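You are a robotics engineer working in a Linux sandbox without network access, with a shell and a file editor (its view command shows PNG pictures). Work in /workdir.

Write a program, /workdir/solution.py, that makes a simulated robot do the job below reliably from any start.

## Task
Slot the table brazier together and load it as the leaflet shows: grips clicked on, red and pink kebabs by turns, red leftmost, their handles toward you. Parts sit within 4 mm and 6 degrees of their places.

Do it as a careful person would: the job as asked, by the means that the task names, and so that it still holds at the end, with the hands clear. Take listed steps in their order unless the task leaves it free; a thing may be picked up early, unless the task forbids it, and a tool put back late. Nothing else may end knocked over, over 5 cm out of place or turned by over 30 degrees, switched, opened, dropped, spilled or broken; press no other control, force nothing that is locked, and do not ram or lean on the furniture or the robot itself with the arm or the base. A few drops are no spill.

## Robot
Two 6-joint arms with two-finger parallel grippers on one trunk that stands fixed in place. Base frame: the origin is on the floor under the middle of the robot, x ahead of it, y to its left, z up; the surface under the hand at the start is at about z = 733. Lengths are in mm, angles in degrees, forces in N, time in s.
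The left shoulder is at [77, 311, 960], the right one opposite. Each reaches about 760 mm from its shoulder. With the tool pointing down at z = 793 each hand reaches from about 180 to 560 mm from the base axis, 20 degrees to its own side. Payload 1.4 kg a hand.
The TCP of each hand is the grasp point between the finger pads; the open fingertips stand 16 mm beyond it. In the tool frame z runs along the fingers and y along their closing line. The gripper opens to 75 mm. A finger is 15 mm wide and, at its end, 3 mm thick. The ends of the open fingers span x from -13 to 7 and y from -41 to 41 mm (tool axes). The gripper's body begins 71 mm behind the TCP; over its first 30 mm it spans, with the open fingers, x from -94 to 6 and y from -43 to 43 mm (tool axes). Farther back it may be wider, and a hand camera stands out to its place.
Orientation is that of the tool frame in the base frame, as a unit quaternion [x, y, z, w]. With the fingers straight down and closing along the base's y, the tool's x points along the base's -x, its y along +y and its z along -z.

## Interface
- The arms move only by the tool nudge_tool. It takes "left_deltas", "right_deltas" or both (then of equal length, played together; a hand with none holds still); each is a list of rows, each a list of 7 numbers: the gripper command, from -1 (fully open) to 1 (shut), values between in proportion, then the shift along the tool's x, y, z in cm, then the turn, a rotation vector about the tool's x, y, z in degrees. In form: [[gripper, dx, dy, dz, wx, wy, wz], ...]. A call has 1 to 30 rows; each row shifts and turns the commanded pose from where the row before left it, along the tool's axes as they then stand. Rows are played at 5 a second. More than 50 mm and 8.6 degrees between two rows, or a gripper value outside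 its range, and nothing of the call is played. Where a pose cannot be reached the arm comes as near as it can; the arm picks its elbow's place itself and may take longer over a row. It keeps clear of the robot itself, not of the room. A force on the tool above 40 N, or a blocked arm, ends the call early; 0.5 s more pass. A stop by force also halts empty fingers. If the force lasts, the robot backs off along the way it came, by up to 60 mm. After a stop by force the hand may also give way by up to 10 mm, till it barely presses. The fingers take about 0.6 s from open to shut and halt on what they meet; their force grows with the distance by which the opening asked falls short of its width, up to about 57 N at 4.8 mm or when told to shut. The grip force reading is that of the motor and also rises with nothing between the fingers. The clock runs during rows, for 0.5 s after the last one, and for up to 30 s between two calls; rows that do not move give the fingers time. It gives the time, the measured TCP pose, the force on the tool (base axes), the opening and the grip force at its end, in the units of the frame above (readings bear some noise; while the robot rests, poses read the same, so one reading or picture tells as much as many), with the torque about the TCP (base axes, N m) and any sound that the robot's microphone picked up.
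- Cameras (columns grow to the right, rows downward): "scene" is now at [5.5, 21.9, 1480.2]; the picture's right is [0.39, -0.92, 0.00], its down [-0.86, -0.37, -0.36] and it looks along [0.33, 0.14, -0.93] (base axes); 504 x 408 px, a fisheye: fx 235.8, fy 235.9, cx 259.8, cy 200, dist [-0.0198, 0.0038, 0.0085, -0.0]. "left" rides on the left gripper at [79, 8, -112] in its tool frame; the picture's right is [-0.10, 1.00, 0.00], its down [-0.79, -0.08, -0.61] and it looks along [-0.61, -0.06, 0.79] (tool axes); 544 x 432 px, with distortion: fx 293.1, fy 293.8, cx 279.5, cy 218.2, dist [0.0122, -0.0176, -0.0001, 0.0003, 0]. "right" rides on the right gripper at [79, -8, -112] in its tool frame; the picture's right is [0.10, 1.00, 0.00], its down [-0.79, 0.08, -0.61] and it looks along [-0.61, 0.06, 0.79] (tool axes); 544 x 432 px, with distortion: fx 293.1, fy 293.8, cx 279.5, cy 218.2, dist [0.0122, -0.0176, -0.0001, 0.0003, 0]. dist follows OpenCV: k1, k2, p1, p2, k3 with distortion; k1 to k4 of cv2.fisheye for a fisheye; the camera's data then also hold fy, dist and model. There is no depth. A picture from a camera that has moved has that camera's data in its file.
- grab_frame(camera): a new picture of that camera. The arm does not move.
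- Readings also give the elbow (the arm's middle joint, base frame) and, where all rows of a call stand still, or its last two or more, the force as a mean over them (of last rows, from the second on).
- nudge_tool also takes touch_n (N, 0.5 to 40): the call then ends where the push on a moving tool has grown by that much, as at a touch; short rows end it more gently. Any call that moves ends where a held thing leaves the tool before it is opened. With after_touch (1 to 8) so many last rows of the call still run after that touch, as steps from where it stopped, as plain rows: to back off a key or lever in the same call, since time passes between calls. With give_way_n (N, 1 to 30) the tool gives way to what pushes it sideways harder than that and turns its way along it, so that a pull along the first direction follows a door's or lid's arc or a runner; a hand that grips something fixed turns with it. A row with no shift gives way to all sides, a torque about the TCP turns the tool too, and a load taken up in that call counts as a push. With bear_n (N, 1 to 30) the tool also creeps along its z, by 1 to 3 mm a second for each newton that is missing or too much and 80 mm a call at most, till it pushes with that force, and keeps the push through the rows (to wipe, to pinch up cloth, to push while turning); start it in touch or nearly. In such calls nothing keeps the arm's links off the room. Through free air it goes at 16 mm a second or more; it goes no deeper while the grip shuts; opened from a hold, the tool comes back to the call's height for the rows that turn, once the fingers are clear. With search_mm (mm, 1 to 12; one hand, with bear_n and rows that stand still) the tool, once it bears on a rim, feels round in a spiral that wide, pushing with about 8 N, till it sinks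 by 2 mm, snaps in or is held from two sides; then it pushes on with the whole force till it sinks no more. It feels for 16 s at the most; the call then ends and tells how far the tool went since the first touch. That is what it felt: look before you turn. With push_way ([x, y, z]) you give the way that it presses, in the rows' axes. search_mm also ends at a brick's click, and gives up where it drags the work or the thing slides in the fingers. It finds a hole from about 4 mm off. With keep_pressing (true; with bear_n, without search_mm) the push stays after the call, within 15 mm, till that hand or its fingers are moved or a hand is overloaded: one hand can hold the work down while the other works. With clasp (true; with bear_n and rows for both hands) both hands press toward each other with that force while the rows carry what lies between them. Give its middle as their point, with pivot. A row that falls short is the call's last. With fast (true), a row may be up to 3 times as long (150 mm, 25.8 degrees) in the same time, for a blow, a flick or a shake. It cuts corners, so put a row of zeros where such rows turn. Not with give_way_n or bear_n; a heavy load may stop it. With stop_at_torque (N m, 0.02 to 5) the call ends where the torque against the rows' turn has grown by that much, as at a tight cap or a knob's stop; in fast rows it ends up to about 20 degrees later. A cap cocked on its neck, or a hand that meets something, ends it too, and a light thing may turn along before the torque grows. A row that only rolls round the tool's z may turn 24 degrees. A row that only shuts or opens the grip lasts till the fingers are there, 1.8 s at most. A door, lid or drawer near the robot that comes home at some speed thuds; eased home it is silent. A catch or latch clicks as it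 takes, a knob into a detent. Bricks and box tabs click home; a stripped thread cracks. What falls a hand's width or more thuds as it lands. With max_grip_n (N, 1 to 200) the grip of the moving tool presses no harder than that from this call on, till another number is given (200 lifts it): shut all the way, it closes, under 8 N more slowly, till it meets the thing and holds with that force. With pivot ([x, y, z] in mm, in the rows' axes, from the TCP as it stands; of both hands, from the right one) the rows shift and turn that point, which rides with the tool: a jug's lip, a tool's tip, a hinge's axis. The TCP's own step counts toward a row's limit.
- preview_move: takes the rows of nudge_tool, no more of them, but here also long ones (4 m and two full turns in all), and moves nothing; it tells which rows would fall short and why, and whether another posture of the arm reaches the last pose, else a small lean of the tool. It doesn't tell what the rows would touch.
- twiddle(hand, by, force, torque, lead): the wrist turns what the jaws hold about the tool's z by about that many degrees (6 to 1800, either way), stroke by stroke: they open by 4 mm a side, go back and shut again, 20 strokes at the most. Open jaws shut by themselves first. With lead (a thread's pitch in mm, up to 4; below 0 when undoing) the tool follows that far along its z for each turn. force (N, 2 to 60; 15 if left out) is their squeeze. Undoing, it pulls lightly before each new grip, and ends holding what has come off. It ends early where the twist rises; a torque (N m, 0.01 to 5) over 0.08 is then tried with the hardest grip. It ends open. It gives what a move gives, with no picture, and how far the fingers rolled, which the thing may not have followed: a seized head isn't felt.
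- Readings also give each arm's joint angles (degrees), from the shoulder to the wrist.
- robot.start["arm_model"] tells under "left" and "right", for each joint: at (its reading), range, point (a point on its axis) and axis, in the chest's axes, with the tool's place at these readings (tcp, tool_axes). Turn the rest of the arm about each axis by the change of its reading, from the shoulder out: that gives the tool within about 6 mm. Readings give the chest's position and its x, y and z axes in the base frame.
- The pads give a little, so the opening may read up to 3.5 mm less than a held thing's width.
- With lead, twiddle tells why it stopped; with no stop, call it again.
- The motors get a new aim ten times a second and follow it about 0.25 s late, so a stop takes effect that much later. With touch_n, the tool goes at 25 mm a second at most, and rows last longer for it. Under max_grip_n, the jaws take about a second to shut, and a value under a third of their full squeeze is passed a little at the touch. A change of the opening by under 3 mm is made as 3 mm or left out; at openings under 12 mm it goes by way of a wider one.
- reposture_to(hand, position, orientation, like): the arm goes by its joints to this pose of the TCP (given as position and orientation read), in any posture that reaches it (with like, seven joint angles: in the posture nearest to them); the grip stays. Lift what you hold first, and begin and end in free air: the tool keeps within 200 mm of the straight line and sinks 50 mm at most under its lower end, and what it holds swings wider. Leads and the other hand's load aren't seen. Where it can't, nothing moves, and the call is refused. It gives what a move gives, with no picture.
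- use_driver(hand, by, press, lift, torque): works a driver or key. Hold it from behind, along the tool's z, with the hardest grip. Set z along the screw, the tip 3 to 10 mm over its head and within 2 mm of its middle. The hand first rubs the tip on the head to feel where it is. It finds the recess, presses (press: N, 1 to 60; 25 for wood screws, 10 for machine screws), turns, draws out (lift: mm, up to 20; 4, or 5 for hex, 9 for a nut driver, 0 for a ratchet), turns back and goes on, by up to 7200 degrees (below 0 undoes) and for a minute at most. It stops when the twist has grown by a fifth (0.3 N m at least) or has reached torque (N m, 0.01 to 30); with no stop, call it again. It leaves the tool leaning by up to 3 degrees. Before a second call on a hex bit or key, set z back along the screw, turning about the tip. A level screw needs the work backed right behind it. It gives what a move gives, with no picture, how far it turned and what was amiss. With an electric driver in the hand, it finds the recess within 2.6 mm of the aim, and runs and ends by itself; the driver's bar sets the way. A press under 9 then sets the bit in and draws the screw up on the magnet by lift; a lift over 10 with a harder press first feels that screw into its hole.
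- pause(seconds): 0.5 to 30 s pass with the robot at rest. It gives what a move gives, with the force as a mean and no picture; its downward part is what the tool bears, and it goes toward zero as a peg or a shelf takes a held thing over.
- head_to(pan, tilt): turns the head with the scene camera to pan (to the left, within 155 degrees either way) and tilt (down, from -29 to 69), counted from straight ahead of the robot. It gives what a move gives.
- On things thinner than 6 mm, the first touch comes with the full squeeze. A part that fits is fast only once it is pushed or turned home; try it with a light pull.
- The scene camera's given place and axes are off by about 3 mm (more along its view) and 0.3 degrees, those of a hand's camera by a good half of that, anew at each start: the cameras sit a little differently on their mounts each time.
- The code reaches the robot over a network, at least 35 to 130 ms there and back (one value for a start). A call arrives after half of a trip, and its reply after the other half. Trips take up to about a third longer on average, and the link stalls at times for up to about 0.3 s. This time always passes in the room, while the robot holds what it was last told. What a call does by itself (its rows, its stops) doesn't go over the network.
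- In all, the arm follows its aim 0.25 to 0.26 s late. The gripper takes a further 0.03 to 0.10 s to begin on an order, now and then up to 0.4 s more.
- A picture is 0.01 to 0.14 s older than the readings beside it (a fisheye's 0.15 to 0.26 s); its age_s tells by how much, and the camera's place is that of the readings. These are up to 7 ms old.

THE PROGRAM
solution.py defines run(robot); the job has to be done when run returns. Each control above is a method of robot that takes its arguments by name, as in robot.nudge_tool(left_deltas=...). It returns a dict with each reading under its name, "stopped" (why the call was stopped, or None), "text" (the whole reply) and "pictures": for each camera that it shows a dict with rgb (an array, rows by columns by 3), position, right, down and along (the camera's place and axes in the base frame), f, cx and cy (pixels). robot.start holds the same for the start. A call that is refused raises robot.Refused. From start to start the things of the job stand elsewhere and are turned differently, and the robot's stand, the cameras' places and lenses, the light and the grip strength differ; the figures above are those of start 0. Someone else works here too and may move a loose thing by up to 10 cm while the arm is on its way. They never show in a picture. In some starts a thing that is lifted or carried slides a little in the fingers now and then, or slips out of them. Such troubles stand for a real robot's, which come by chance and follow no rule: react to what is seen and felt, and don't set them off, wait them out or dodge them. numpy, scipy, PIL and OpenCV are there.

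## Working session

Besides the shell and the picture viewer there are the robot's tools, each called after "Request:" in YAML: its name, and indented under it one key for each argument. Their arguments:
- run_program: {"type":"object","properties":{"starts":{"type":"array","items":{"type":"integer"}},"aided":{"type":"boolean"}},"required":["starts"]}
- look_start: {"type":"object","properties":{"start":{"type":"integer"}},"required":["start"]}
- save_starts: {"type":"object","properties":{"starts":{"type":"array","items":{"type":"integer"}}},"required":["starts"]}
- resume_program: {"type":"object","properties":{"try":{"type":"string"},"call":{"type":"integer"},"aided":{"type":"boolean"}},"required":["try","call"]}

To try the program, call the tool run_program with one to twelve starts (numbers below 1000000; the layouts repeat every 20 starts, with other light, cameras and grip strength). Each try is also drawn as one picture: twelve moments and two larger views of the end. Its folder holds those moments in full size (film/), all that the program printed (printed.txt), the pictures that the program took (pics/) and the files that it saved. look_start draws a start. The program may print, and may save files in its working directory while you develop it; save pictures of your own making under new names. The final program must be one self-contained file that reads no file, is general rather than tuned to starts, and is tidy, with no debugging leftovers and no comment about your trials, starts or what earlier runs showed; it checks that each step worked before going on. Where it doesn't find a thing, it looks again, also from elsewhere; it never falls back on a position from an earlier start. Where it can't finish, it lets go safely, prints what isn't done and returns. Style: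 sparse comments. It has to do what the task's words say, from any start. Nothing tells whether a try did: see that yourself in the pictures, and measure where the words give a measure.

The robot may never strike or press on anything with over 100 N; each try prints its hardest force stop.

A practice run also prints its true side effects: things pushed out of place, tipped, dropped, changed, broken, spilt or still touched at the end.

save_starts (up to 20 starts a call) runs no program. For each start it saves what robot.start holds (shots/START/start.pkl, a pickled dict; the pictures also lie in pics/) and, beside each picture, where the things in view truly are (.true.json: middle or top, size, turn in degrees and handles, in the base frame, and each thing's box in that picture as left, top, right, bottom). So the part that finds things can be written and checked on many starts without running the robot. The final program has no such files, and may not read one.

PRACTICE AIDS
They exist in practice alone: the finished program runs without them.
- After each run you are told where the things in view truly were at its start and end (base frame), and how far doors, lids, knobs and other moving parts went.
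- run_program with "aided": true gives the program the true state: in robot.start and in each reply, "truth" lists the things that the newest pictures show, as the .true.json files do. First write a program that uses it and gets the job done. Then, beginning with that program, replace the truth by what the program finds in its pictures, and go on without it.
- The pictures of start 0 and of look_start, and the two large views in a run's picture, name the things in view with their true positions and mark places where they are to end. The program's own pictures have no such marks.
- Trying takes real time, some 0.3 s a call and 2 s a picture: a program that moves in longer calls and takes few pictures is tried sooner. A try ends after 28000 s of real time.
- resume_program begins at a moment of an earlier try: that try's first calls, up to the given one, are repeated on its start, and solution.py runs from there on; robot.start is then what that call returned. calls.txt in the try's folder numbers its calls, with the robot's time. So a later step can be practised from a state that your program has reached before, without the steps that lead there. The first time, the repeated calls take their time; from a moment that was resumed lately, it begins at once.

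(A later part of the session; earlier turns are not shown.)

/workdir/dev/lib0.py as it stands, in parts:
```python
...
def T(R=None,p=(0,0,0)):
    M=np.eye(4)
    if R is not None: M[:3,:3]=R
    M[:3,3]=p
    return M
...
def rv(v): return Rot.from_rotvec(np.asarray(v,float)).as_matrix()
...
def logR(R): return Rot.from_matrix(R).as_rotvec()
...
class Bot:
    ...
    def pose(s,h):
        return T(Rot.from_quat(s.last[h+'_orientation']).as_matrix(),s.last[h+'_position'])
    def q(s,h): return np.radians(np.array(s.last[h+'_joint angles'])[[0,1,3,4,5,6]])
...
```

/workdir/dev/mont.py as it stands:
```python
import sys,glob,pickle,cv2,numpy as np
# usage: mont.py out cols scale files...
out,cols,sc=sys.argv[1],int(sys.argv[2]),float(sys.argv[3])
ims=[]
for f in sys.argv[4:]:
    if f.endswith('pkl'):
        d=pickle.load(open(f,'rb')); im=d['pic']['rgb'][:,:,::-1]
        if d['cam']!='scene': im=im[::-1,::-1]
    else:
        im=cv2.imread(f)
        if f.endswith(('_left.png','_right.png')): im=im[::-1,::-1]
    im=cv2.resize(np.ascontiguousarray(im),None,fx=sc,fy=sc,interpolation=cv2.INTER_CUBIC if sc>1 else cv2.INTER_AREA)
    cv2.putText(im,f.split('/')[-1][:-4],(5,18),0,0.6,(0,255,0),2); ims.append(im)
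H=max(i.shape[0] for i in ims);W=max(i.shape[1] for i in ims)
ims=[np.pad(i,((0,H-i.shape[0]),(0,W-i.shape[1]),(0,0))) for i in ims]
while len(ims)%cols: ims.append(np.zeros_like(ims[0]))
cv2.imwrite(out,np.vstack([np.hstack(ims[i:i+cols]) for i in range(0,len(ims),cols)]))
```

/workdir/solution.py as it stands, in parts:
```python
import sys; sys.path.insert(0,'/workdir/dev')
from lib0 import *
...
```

```bash
cd /workdir
cat > dev/sfm.py <<'EOF'
import sys,glob; sys.path.insert(0,'/workdir/dev')
from lib0 import *
from scipy.optimize import least_squares
from scipy.sparse import lil_matrix
fs=sorted(glob.glob(sys.argv[1]+'/s_*.pkl'))
D=[pickle.load(open(f,'rb')) for f in fs]
masks={}
for h in('left','right'):
    st=np.array([cv2.GaussianBlur(d['pic']['rgb'],(0,0),1.5).max(2) for d in D if d['cam']==h])
    m=(np.percentile(st,92,axis=0)<135).astype(np.uint8)
    m=cv2.dilate(m,np.ones((13,13)))
    masks[h]=(1-m)*255
sift=cv2.SIFT_create(contrastThreshold=0.012,edgeThreshold=8)
F=[]
for d in D:
    p=d['pic']; g=cv2.cvtColor(p['rgb'],cv2.COLOR_RGB2GRAY)
    k,de=sift.detectAndCompute(g,masks[d['cam']])
    K=np.array([[p['f'],0,p['cx']],[0,p['fy'],p['cy']],[0,0,1]])
    xy=cv2.undistortPoints(np.array([a.pt for a in k]).reshape(-1,1,2)-0.25,K,p['dist']).reshape(-1,2)
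    de=np.sqrt(de/de.sum(1,keepdims=True))
    F.append((xy,de))
C=[T(np.array([d['pic'][a] for a in('right','down','along')]).T,d['pic']['position']) for d in D]
for c in C:
    U,_,V=np.linalg.svd(c[:3,:3]); c[:3,:3]=U@V
par={}
def find(a):
    while par.setdefault(a,a)!=a: a=par[a]
    return a
bf=cv2.BFMatcher()
for i in range(len(D)):
    for j in range(i):
        m=bf.knnMatch(F[i][1],F[j][1],k=2)
        m=[a for a,b in m if a.distance<0.8*b.distance]
        if len(m)<8: continue
        a=F[i][0][[x.queryIdx for x in m]]; b=F[j][0][[x.trainIdx for x in m]]
        ra=np.c_[a,np.ones(len(a))]@C[i][:3,:3].T; rb=np.c_[b,np.ones(len(a))]@C[j][:3,:3].T
        t=C[i][:3,3]-C[j][:3,3]; n=np.cross(t,ra); n/=np.linalg.norm(n,axis=1)[:,None]
        ok=np.abs((n*rb).sum(1)/np.linalg.norm(rb,axis=1))<0.15
        if ok.sum()<10: continue
        E,inl=cv2.findEssentialMat(a[ok],b[ok],np.eye(3),cv2.RANSAC,0.999,1/293)
        if inl is None or inl.sum()<12: continue
        for x,o in zip([x for x,o in zip(m,ok) if o],inl.ravel()):
            if o: par[find((i,x.queryIdx))]=find((j,x.trainIdx))
tr={}
for k in list(par): tr.setdefault(find(k),[]).append(k)
obs=[];P=[]
for t in tr.values():
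    if len(set(a for a,_ in t))<len(t): continue
    A=np.zeros((3,3));b=np.zeros(3)
    for i,k in t:
        r=C[i][:3,:3]@np.r_[F[i][0][k],1]; r/=np.linalg.norm(r); M=np.eye(3)-np.outer(r,r); A+=M;b+=M@C[i][:3,3]
    if np.linalg.eigvalsh(A)[0]<0.01: continue
    X=np.linalg.solve(A,b)
    if min((X-C[i][:3,3])@C[i][:3,2] for i,_ in t)<80: continue
    for i,k in t: obs.append((i,len(P),*F[i][0][k]))
    P.append(X)
obs=np.array(obs);P=np.array(P);ci=obs[:,0].astype(int);pi=obs[:,1].astype(int)
print(len(P),len(obs),np.bincount(ci,minlength=len(D)))
C0=np.array(C);C=C0.copy();n=len(D)
import scipy.sparse as sp, scipy.sparse.linalg as sl
def skew(v):
    S=np.zeros(v.shape[:-1]+(3,3));S[...,0,1]=-v[...,2];S[...,0,2]=v[...,1];S[...,1,2]=-v[...,0]
    return S-np.swapaxes(S,-1,-2)
for it in range(60):
    R=C[ci,:3,:3];d=P[pi]-C[ci,:3,3];Xc=np.einsum('nji,nj->ni',R,d)
    r=(Xc[:,:2]/Xc[:,2:]-obs[:,2:])*293
    Jp=np.zeros((len(r),2,3));Jp[:,0,0]=Jp[:,1,1]=293/Xc[:,2];Jp[:,:,2]=-293*Xc[:,:2]/Xc[:,2:]**2
    Jw=Jp@np.swapaxes(R,1,2)
    s=max(0.5,10*0.85**it);e=np.linalg.norm(r,axis=1);w=1/(1+(e/s)**2)/s
    J=np.concatenate([-Jw,Jw@skew(d),Jw],2)*w[:,None,None]
    cols=np.c_[ci[:,None]*6+np.arange(6),6*n+pi[:,None]*3+np.arange(3)]
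    Js=sp.csr_matrix((J.ravel(),(np.repeat(np.arange(2*len(r)),9),np.repeat(cols,2,0).ravel())),shape=(2*len(r),6*n+3*len(P)))
    pw=np.r_[np.tile([1/8]*3+[1/0.06]*3,n),np.full(3*len(P),0.01)]**2
    pr=np.r_[np.concatenate([np.r_[C[i,:3,3]-C0[i,:3,3],logR(C[i,:3,:3]@C0[i,:3,:3].T)] for i in range(n)]),np.zeros(3*len(P))]
    dx=sl.spsolve((Js.T@Js+sp.diags(pw)).tocsc(),-Js.T@(r*w[:,None]).ravel()-pw*pr)
    for i in range(n): C[i,:3,3]+=dx[6*i:6*i+3];C[i,:3,:3]=rv(dx[6*i+3:6*i+6])@C[i,:3,:3]
    P+=dx[6*n:].reshape(-1,3)
print(np.median(e),(e<1).mean())
for i in range(n):
    print(fs[i].split('/')[-1],D[i]['cam'],((ci==i)&(e<1)).sum(),(C[i,:3,3]-C0[i,:3,3]).round(1),np.degrees(logR(C[i,:3,:3]@C0[i,:3,:3].T)).round(2))
g=np.bincount(pi,e<1)>=3
print(np.histogram(P[g,2],np.arange(700,780,4)))
pickle.dump((fs,C,P[g]),open(sys.argv[1]+'/sfm.pk','wb'))
EOF
time python3 dev/sfm.py runs/005_start14
```

```text
1600 4490 [175  87 107 191 200 206 171 185 159   5  74 126 196  88  95 499 490 448
 421  74  28  81   6  42   0 100   0  23   8 205]
0.1293499246284232 0.8812917594654789
s_00grate.pkl left 143 [ 1.9 -0.6  0.4] [0.56 0.66 1.15]
s_01grate.pkl left 65 [ 5.2 -3.4 -2.3] [0.19 0.24 1.51]
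s_02grate.pkl left 78 [ 1.8  4.  -0.2] [0.84 0.62 1.23]
s_03grate.pkl left 160 [ 1.2 -0.8 -3.8] [-0.61  1.06  1.83]
s_04side.pkl left 177 [-0.4 -1.1 -0.5] [-0.56  1.06  1.85]
s_05side.pkl left 178 [ 0.2 -3.1 -5.4] [-1.44  1.15  1.89]
s_06side.pkl left 146 [ 2.8 -4.3 -5.4] [-2.33  1.06  1.89]
s_07side.pkl left 155 [ 0.4 -0.2 -3.1] [-0.16  0.92  1.94]
s_08end.pkl left 149 [-1.7 -2.5  1.4] [-0.69  1.2   1.93]
s_13end.pkl left 5 [-0.3  1.2  0.4] [ 0.52 -0.13  1.12]
s_16sock.pkl left 57 [4.4 2.1 4.2] [2.06 0.48 1.36]
s_17sock.pkl left 105 [1.8 5.8 5.8] [ 2.46 -0.29  1.32]
s_18sock.pkl left 172 [ 1.2  1.7 -1.1] [1.54 0.39 1.68]
s_19sock.pkl left 74 [0.8 6.4 5.5] [2.72 0.05 1.33]
s_21briq.pkl left 70 [ 1.1  4.1 -1.5] [ 3.22 -1.09  1.12]
s_22leaf.pkl left 472 [-4.5 -1.2  2.4] [0.71 1.33 1.94]
s_23leaf.pkl left 463 [-5.6  4.  -0.4] [1.18 1.33 2.3 ]
s_24leaf.pkl left 409 [-1.8  1.   1. ] [0.72 1.42 2.24]
s_25leaf.pkl left 397 [-2.6  0.3  1.3] [1.19 1.11 1.83]
s_26keb.pkl right 64 [ 1.1 -4.6  4. ] [ 0.54  0.14 -1.49]
s_27keb.pkl right 20 [ 0.1  0.5 -2.2] [-0.12 -0.89 -2.24]
s_28keb.pkl right 69 [ 0.4 -0.5 -0.3] [ 0.3  -0.81 -1.97]
s_29keb.pkl right 4 [-0.6  0.1  1.8] [-1.11 -2.03 -0.09]
s_31grip.pkl right 33 [-1.9 -0.9  0.5] [-0.12 -0.68 -3.13]
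s_32grip.pkl right 0 [0. 0. 0.] [0. 0. 0.]
s_33grip.pkl right 90 [ 0.5 -0.8 -3.3] [-0.49  0.17 -1.85]
s_34grip.pkl right 0 [0. 0. 0.] [0. 0. 0.]
s_35grip.pkl right 20 [1.1 0.1 4.6] [-0.07  2.3  -3.17]
s_36grip.pkl right 6 [-2.5 -0.2 -1.8] [ 2.98 -2.08 -3.22]
s_38leaf.pkl right 176 [-3.9 -7.1 -2.3] [-0.21  1.56 -1.3 ]
(array([ 0,  0,  0,  0,  0,  0, 26, 41,  4,  2,  2,  0,  0,  2,  7,  4,  1,
        2,  6]), array([700, 704, 708, 712, 716, 720, 724, 728, 732, 736, 740, 744, 748,
       752, 756, 760, 764, 768, 772, 776]))
real	0m48.042s
user	0m52.095s
sys	0m2.121s
```

Request:
save_starts:
  starts: [20,21,22,23,36,37,1000,1001,50017]

```text
shots/20: start.pkl, pics/000_scene.true.json, pics/000_right.true.json, pics/000_left.true.json
shots/21: start.pkl, pics/000_scene.true.json, pics/000_right.true.json, pics/000_left.true.json
shots/22: start.pkl, pics/000_scene.true.json, pics/000_right.true.json, pics/000_left.true.json
shots/23: start.pkl, pics/000_scene.true.json, pics/000_right.true.json, pics/000_left.true.json
shots/36: start.pkl, pics/000_scene.true.json, pics/000_right.true.json, pics/000_left.true.json
shots/37: start.pkl, pics/000_scene.true.json, pics/000_right.true.json, pics/000_left.true.json
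shots/1000: start.pkl, pics/000_scene.true.json, pics/000_right.true.json, pics/000_left.true.json
shots/1001: start.pkl, pics/000_scene.true.json, pics/000_right.true.json, pics/000_left.true.json
shots/50017: start.pkl, pics/000_scene.true.json, pics/000_right.true.json, pics/000_left.true.json
```

```bash
cd /workdir; python3 -c "
import json,pickle
for s in [0,20,1000,1,21,1001,16,36,17,37,50017]:
    th={}
    for c in ['scene','left','right']:
        for t in json.load(open(f'shots/{s}/pics/000_{c}.true.json'))['things']:
            th[(t['name'],tuple(t['centre']))]=t
    d=pickle.load(open(f'shots/{s}/start.pkl','rb'))
    print(s,d['left_position'],d['head pan, tilt'],[(t['centre'],t['yaw'],t['tilt']) for k,t in sorted(th.items()) if 'end' in k[0] or 'base' in k[0]], d['pictures']['left']['f'],d['pictures']['scene']['f'],d['pictures']['left']['rgb'].shape)
"
python3 -c "
import cv2,numpy as np
ims=[]
for s in [0,9,10,13,15,16,17,18,6]:
    im=cv2.imread(f'shots/{s}/pics/000_scene.png')
    import json
    b=[t['box'] for t in json.load(open(f'shots/{s}/pics/000_scene.true.json'))['things'] if 'end' in t['name']]
    b=np.mean(b,0); x=int((b[0]+b[2])/2)+25;y=int((b[1]+b[3])/2)+15
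    im=im[max(0,y-65):max(0,y-65)+130,x-90:x+90]
    im=cv2.resize(im,None,fx=3.2,fy=3.2,interpolation=cv2.INTER_CUBIC)
    cv2.putText(im,str(s),(10,30),0,1,(0,255,0),2)
    ims.append(im)
cv2.imwrite('v/a.png',np.vstack([np.hstack(ims[i:i+3]) for i in (0,3,6)]))
"
```

```text
0 [258.8, 463.4, 995.6] [23.1, 68.8] [([517.0, 102.0, 747.0], -98.0, 0), ([605.0, 430.0, 801.0], -90.0, 0), ([729.0, 313.0, 762.0], 85.0, 64)] 293.1 235.8 (432, 544, 3)
20 [257.9, 462.9, 974.8] [11.5, 68.8] [([517.0, 103.0, 747.0], -98.0, 0), ([605.0, 430.0, 801.0], -90.0, 0), ([729.0, 313.0, 762.0], 85.0, 64)] 293.1 235.8 (432, 544, 3)
1000 [295.7, 157.9, 1000.0] [-0.2, 60.6] [([517.0, 102.0, 747.0], -98.0, 0), ([605.0, 430.0, 801.0], -90.0, 0), ([729.0, 313.0, 762.0], 85.0, 64)] 293.1 235.8 (432, 544, 3)
1 [272.3, 26.5, 952.3] [-4.6, 68.8] [([561.0, -34.0, 747.0], 95.0, 0), ([550.0, 280.0, 801.0], -90.0, 0), ([642.0, 371.0, 745.0], -62.0, 98)] 293.1 235.8 (432, 544, 3)
21 [271.7, 29.8, 952.5] [0.2, 54.7] [([561.0, -34.0, 747.0], 95.0, 0), ([550.0, 280.0, 801.0], -90.0, 0), ([642.0, 371.0, 745.0], -62.0, 98)] 293.1 235.8 (432, 544, 3)
1001 [273.0, 4.2, 952.5] [0.0, 68.8] [([561.0, -34.0, 747.0], 95.0, 0), ([550.0, 280.0, 801.0], -90.0, 0), ([642.0, 371.0, 745.0], -62.0, 98)] 293.1 235.8 (432, 544, 3)
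16 [310.6, 123.4, 1004.3] [-14.0, 48.3] [([531.0, 50.0, 747.0], -94.0, 0), ([620.0, 495.0, 759.0], -89.0, 93), ([663.0, 389.0, 749.0], 91.0, 102)] 293.1 235.8 (432, 544, 3)
36 [349.9, 496.7, 950.1] [7.8, 48.8] [([531.0, 50.0, 747.0], -94.0, 0), ([620.0, 495.0, 759.0], -89.0, 93), ([663.0, 389.0, 749.0], 91.0, 102)] 293.1 235.8 (432, 544, 3)
17 [320.1, 530.6, 952.1] [-8.3, 68.8] [([491.0, 90.0, 747.0], -86.0, 0), ([586.0, 415.0, 768.0], 89.0, 89), ([666.0, 442.0, 744.0], -91.0, 99)] 293.1 235.8 (432, 544, 3)
37 [371.8, 207.4, 951.6] [28.9, 67.5] [([491.0, 90.0, 747.0], -86.0, 0), ([586.0, 415.0, 768.0], 89.0, 89), ([666.0, 442.0, 744.0], -91.0, 99)] 293.1 235.8 (432, 544, 3)
50017 [348.7, 184.3, 951.6] [16.4, 44.2] [([491.0, 90.0, 747.0], -86.0, 0), ([586.0, 416.0, 768.0], 89.0, 89), ([666.0, 442.0, 744.0], -91.0, 99)] 293.1 235.8 (432, 544, 3)
```

View /workdir/v/a.png

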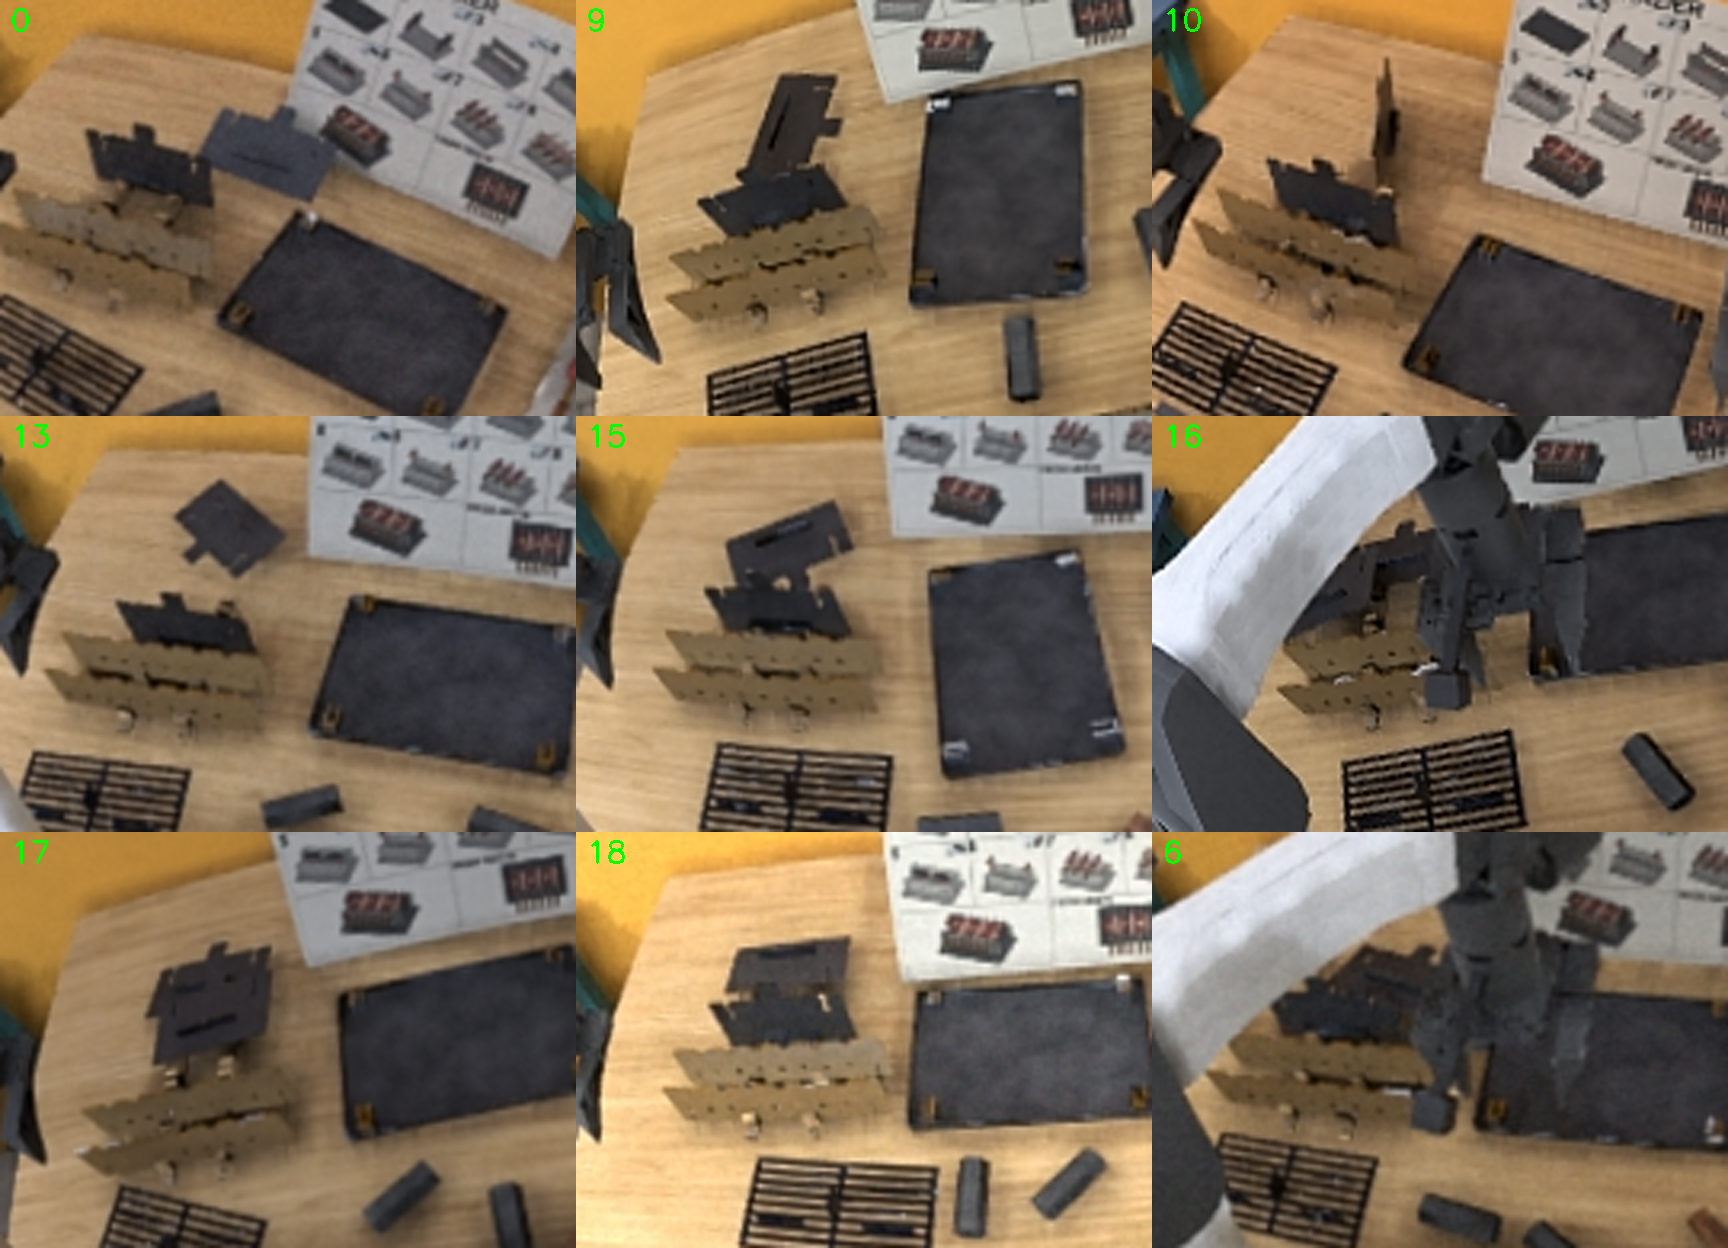

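```bash
cd /workdir; cat > dev/rect.py <<'EOF'
import sys; sys.path.insert(0,'/workdir/dev')
from lib0 import *
def proj(p,C,X):
    Xc=(X-C[:3,3])@C[:3,:3]; x=Xc[...,0]/Xc[...,2];y=Xc[...,1]/Xc[...,2]; r=x*x+y*y
    k1,k2,p1,p2,k3=p['dist']; f=1+k1*r+k2*r*r
    return np.stack([(x*f+2*p1*x*y+p2*(r+2*x*x))*p['f']+p['cx'],(y*f+2*p2*x*y+p1*(r+2*y*y))*p['fy']+p['cy']],-1)
def ray(p,C,uv):
    K=np.array([[p['f'],0,p['cx']],[0,p['fy'],p['cy']],[0,0,1]])
    xy=cv2.undistortPoints(np.array(uv,float).reshape(-1,1,2),K,p['dist']).reshape(-1,2)
    return np.c_[xy,np.ones(len(xy))]@C[:3,:3].T
def rect(p,C,o,u,v,ur,vr,s=5,gamma=0.7,tick=10,label=''):
    a=np.arange(ur[0],ur[1],1/s);b=np.arange(vr[1],vr[0],-1/s)
    X=np.array(o,float)+a[None,:,None]*np.array(u)+b[:,None,None]*np.array(v)
    uv=proj(p,C,X).astype(np.float32)
    im=cv2.remap(p['rgb'][:,:,::-1],uv[...,0],uv[...,1],cv2.INTER_CUBIC)
    im=(255*(im/255.)**gamma).astype(np.uint8)
    for x in range(int(np.ceil(ur[0]/tick))*tick,int(ur[1]),tick):
        px=int(round((x-ur[0])*s))
        if x%(2*tick)==0: cv2.putText(im,str(x),(px-10,12),0,0.4,(0,255,255),1)
        for y in range(int(np.ceil(vr[0]/tick))*tick,int(vr[1]),tick):
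            py=int(round((vr[1]-y)*s)); cv2.circle(im,(px,py),1,(0,255,0) if (x and y) else (0,0,255),-1)
    for y in range(int(np.ceil(vr[0]/tick))*tick,int(vr[1]),tick):
        cv2.putText(im,str(y),(2,int((vr[1]-y)*s)+4),0,0.4,(0,255,255),1)
    cv2.putText(im,label,(30,30),0,0.5,(255,0,255),1)
    return im
def stack(rows):
    R=[]
    for r in rows:
        H=max(i.shape[0] for i in r); R.append(np.hstack([np.pad(i,((0,H-i.shape[0]),(0,0),(0,0))) for i in r]))
    W=max(i.shape[1] for i in R)
    return np.vstack([np.pad(i,((0,0),(0,W-i.shape[1]),(0,0))) for i in R])
def load(run):
    fs,C,P=pickle.load(open(run+'/sfm.pk','rb'))
    g=P[(abs(P[:,2]-729)<6)&(P[:,1]>100)]
    for it in range(5):
        c=g.mean(0); n=np.linalg.svd(g-c)[2][2]; n*=np.sign(n[2]); e=(g-c)@n; g=g[abs(e)<max(0.5,2*e.std())]
    A=T(rv(np.cross(n,[0,0,1]))); A[:3,3]=[c[0],c[1],733]-A[:3,:3]@c
    return {f.split('s_')[-1][:2]:(pickle.load(open(f,'rb'))['pic'],A@c_) for f,c_ in zip(fs,C)}
EOF
cat > /tmp/t.py <<'EOF'
import sys; sys.path.insert(0,'/workdir/dev')
from rect import *
V=load('runs/005_start14')
cv2.imwrite('v/a.png',stack([[rect(*V[k],[337,403,737],[0,-1,0],[1,0,0],(-140,140),(-80,110),3.2,label=k) for k in ks] for ks in (('00','03'),('01','02'))]))
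EOF
python3 /tmp/t.py
```

```text
(no output)
```

View /workdir/v/a.png

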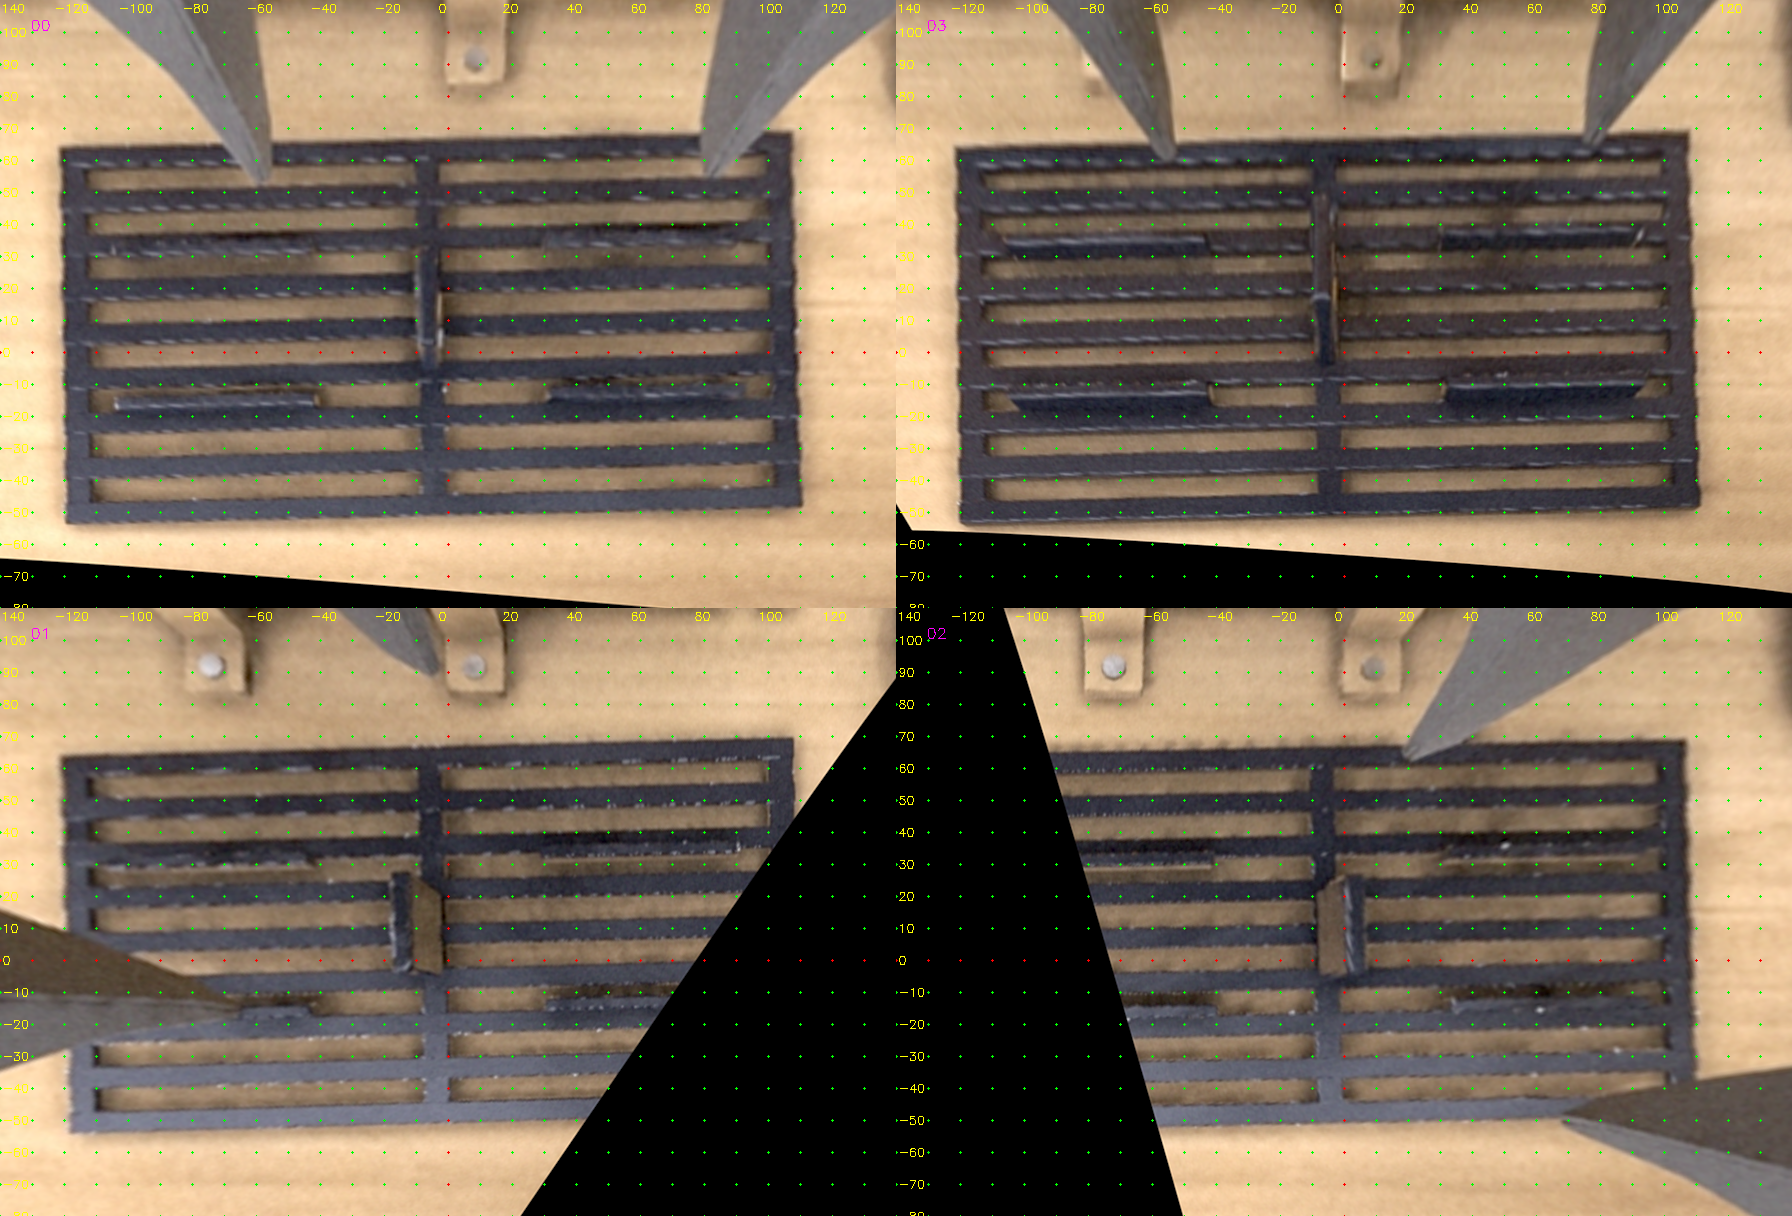

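```bash
cd /workdir; cat >> dev/rect.py <<'EOF'
def load5():
    V=load('/workdir/runs/005_start14')
    A=T(Rz(0.6),[337,403,0])@T(None,[-345,-409,0])
    return {k:(p,A@c) for k,(p,c) in V.items()}
EOF
cat > /tmp/t.py <<'EOF'
import sys; sys.path.insert(0,'/workdir/dev')
from rect import *
V=load5()
cv2.imwrite('v/a.png',stack([[rect(*V[k],[438.5,430,739],[0,-1,0],[0,0,1],(-150,150),(-12,85),5.5,label=k)] for k in ('05','06','07')]))
cv2.imwrite('v/b.png',stack([[rect(*V[k],[x,430,739],[0,-1,0],[0,0,1],(-105,105),(-12,135),4.3,gamma=0.55,label=k) for k,x in ks] for ks in ((('08',548.5),('05',548.5)),(('13',548.5),('13',603.5)))]))
EOF
python3 /tmp/t.py
```

```text
(no output)
```

View /workdir/v/a.png

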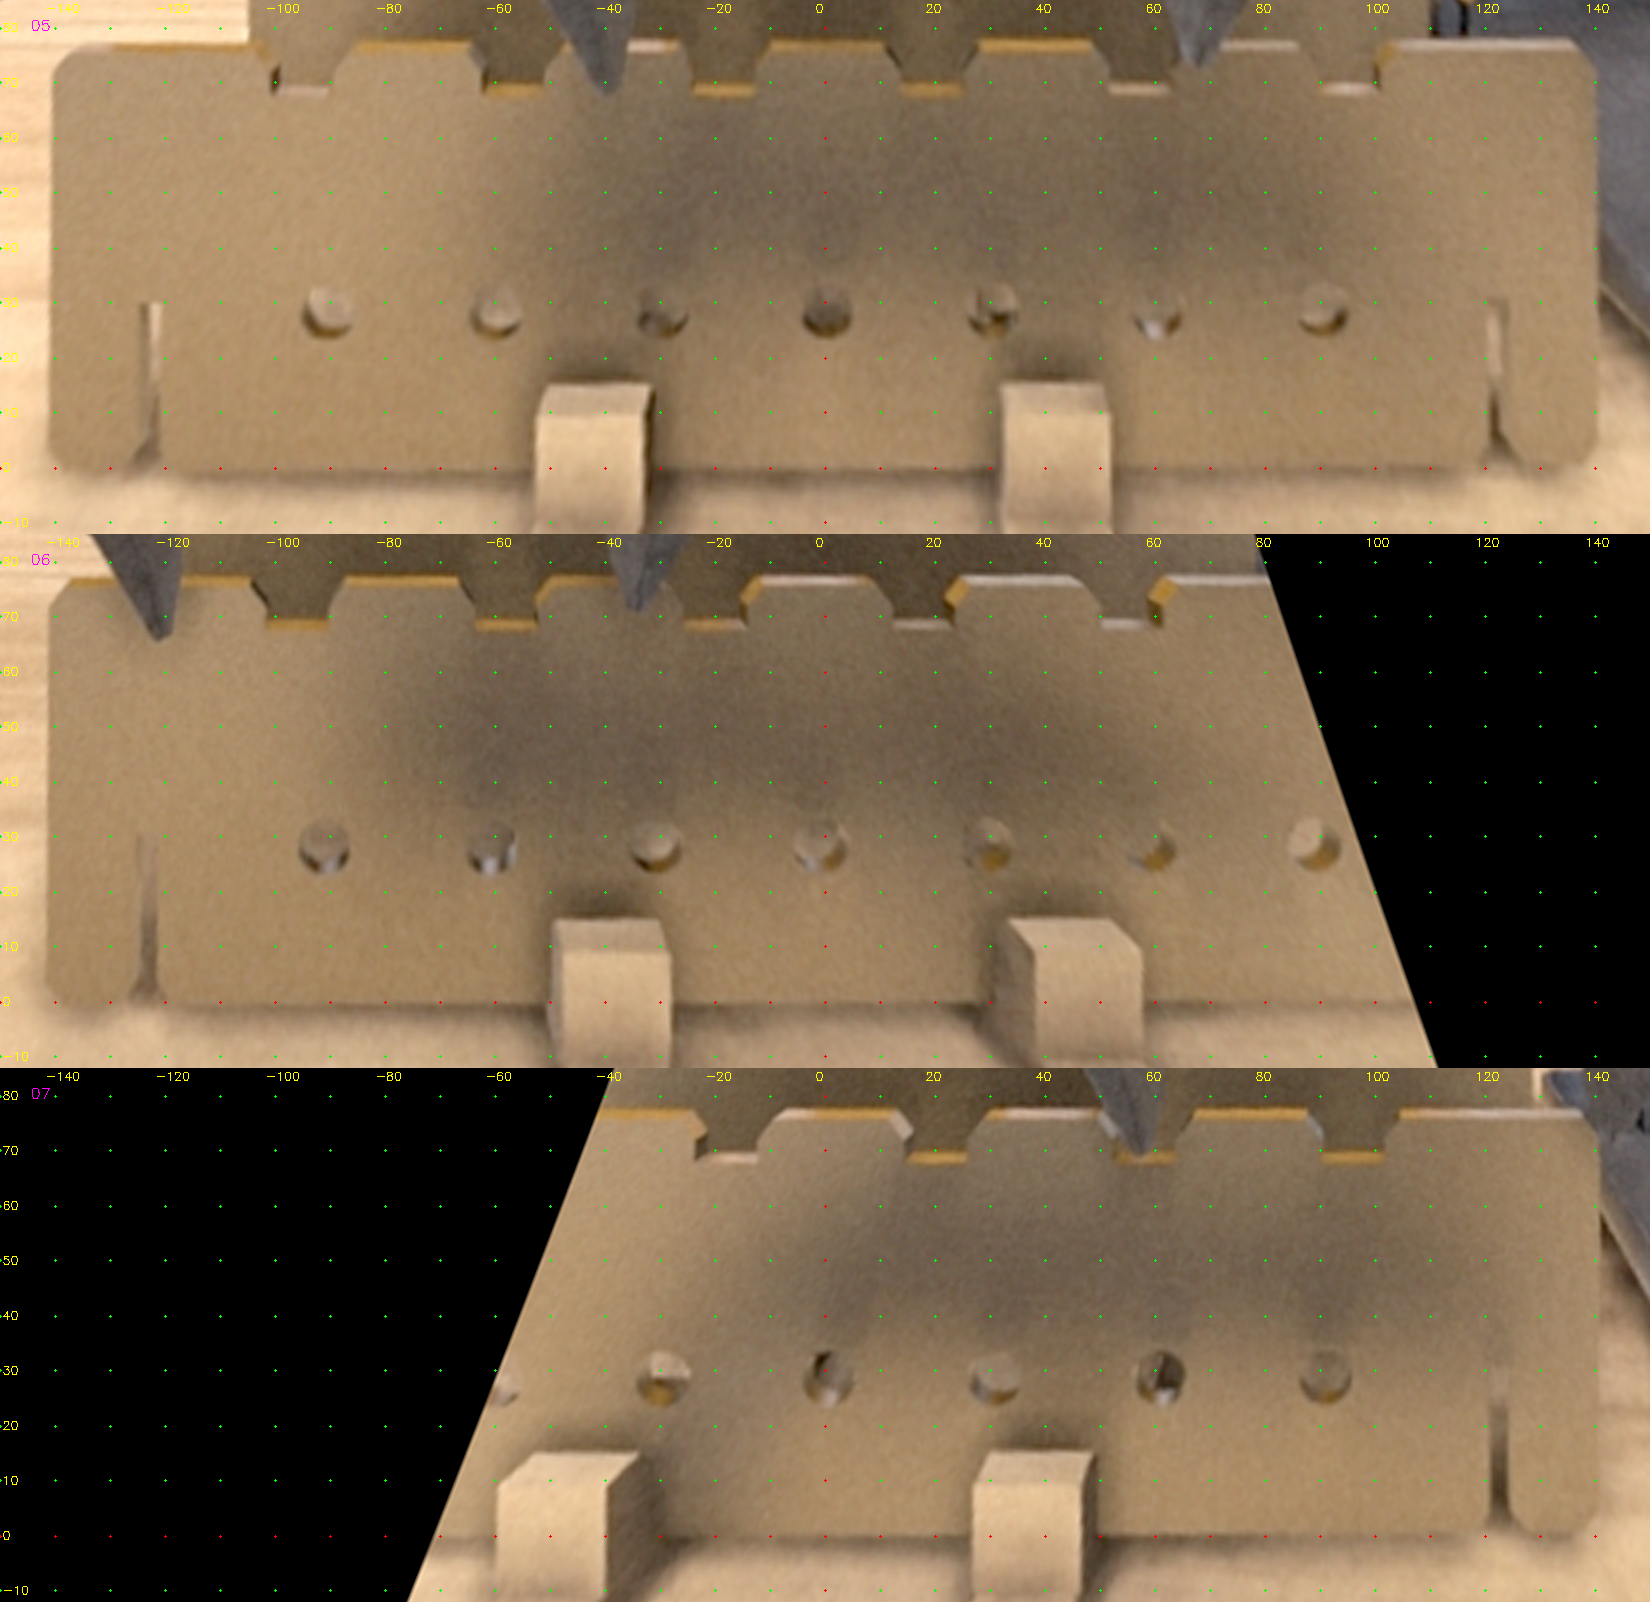

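View /workdir/v/b.png

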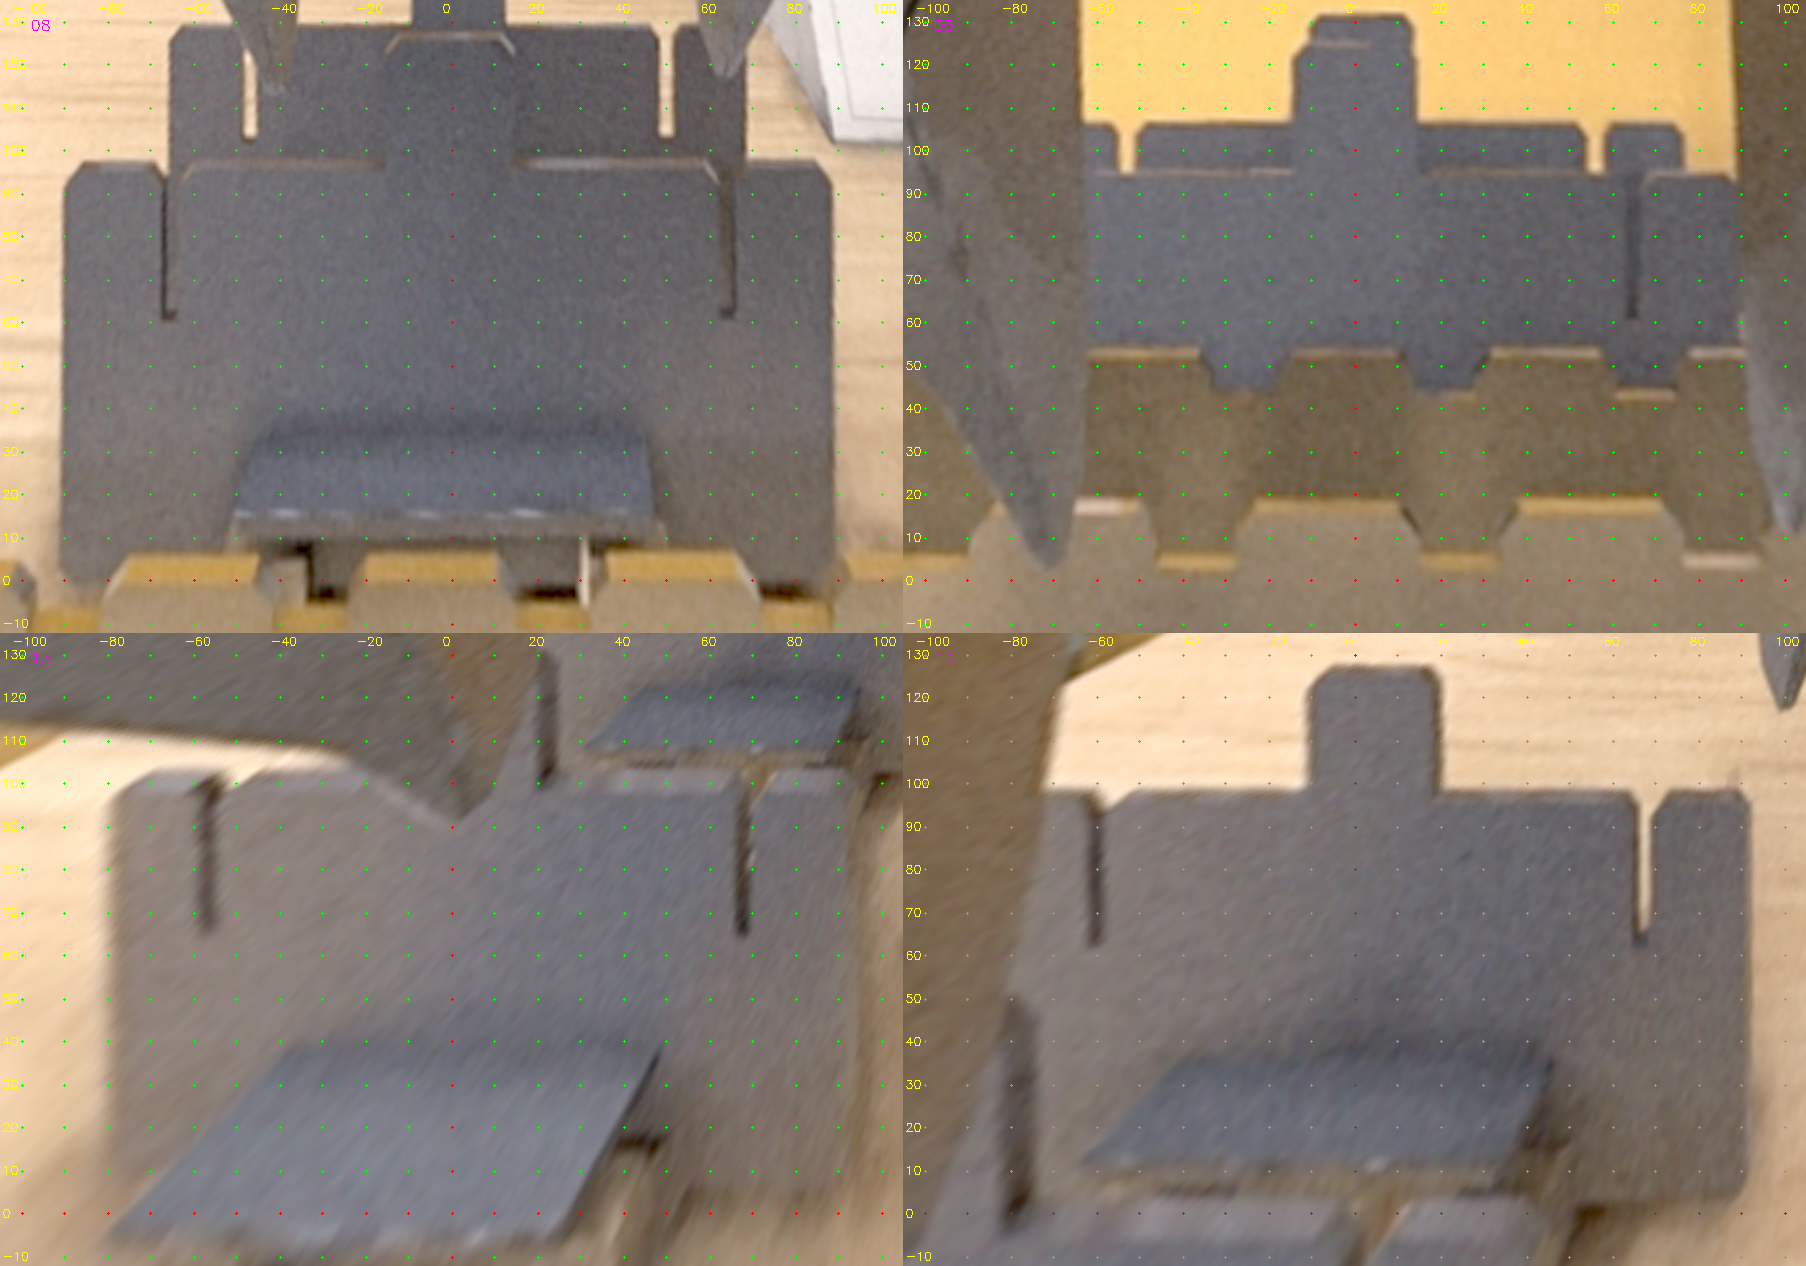

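```bash
cd /workdir
cat > /tmp/t.py <<'EOF'
import sys; sys.path.insert(0,'/workdir/dev')
from rect import *
V=load5()
B=T(Rz(-88),[507,110,733])
u,v=B[:3,0],B[:3,1]
cv2.imwrite('v/a.png',stack([[rect(*V[k],B[:3,3]+[0,0,z],u,v,(-160,-100),(-115,-50),7.5,gamma=0.6,tick=5,label=f'{k} z{z}') for k in ('16','17','18','19')] for z in (29,14,4)]))
EOF
python3 /tmp/t.py
```

```text
(no output)
```

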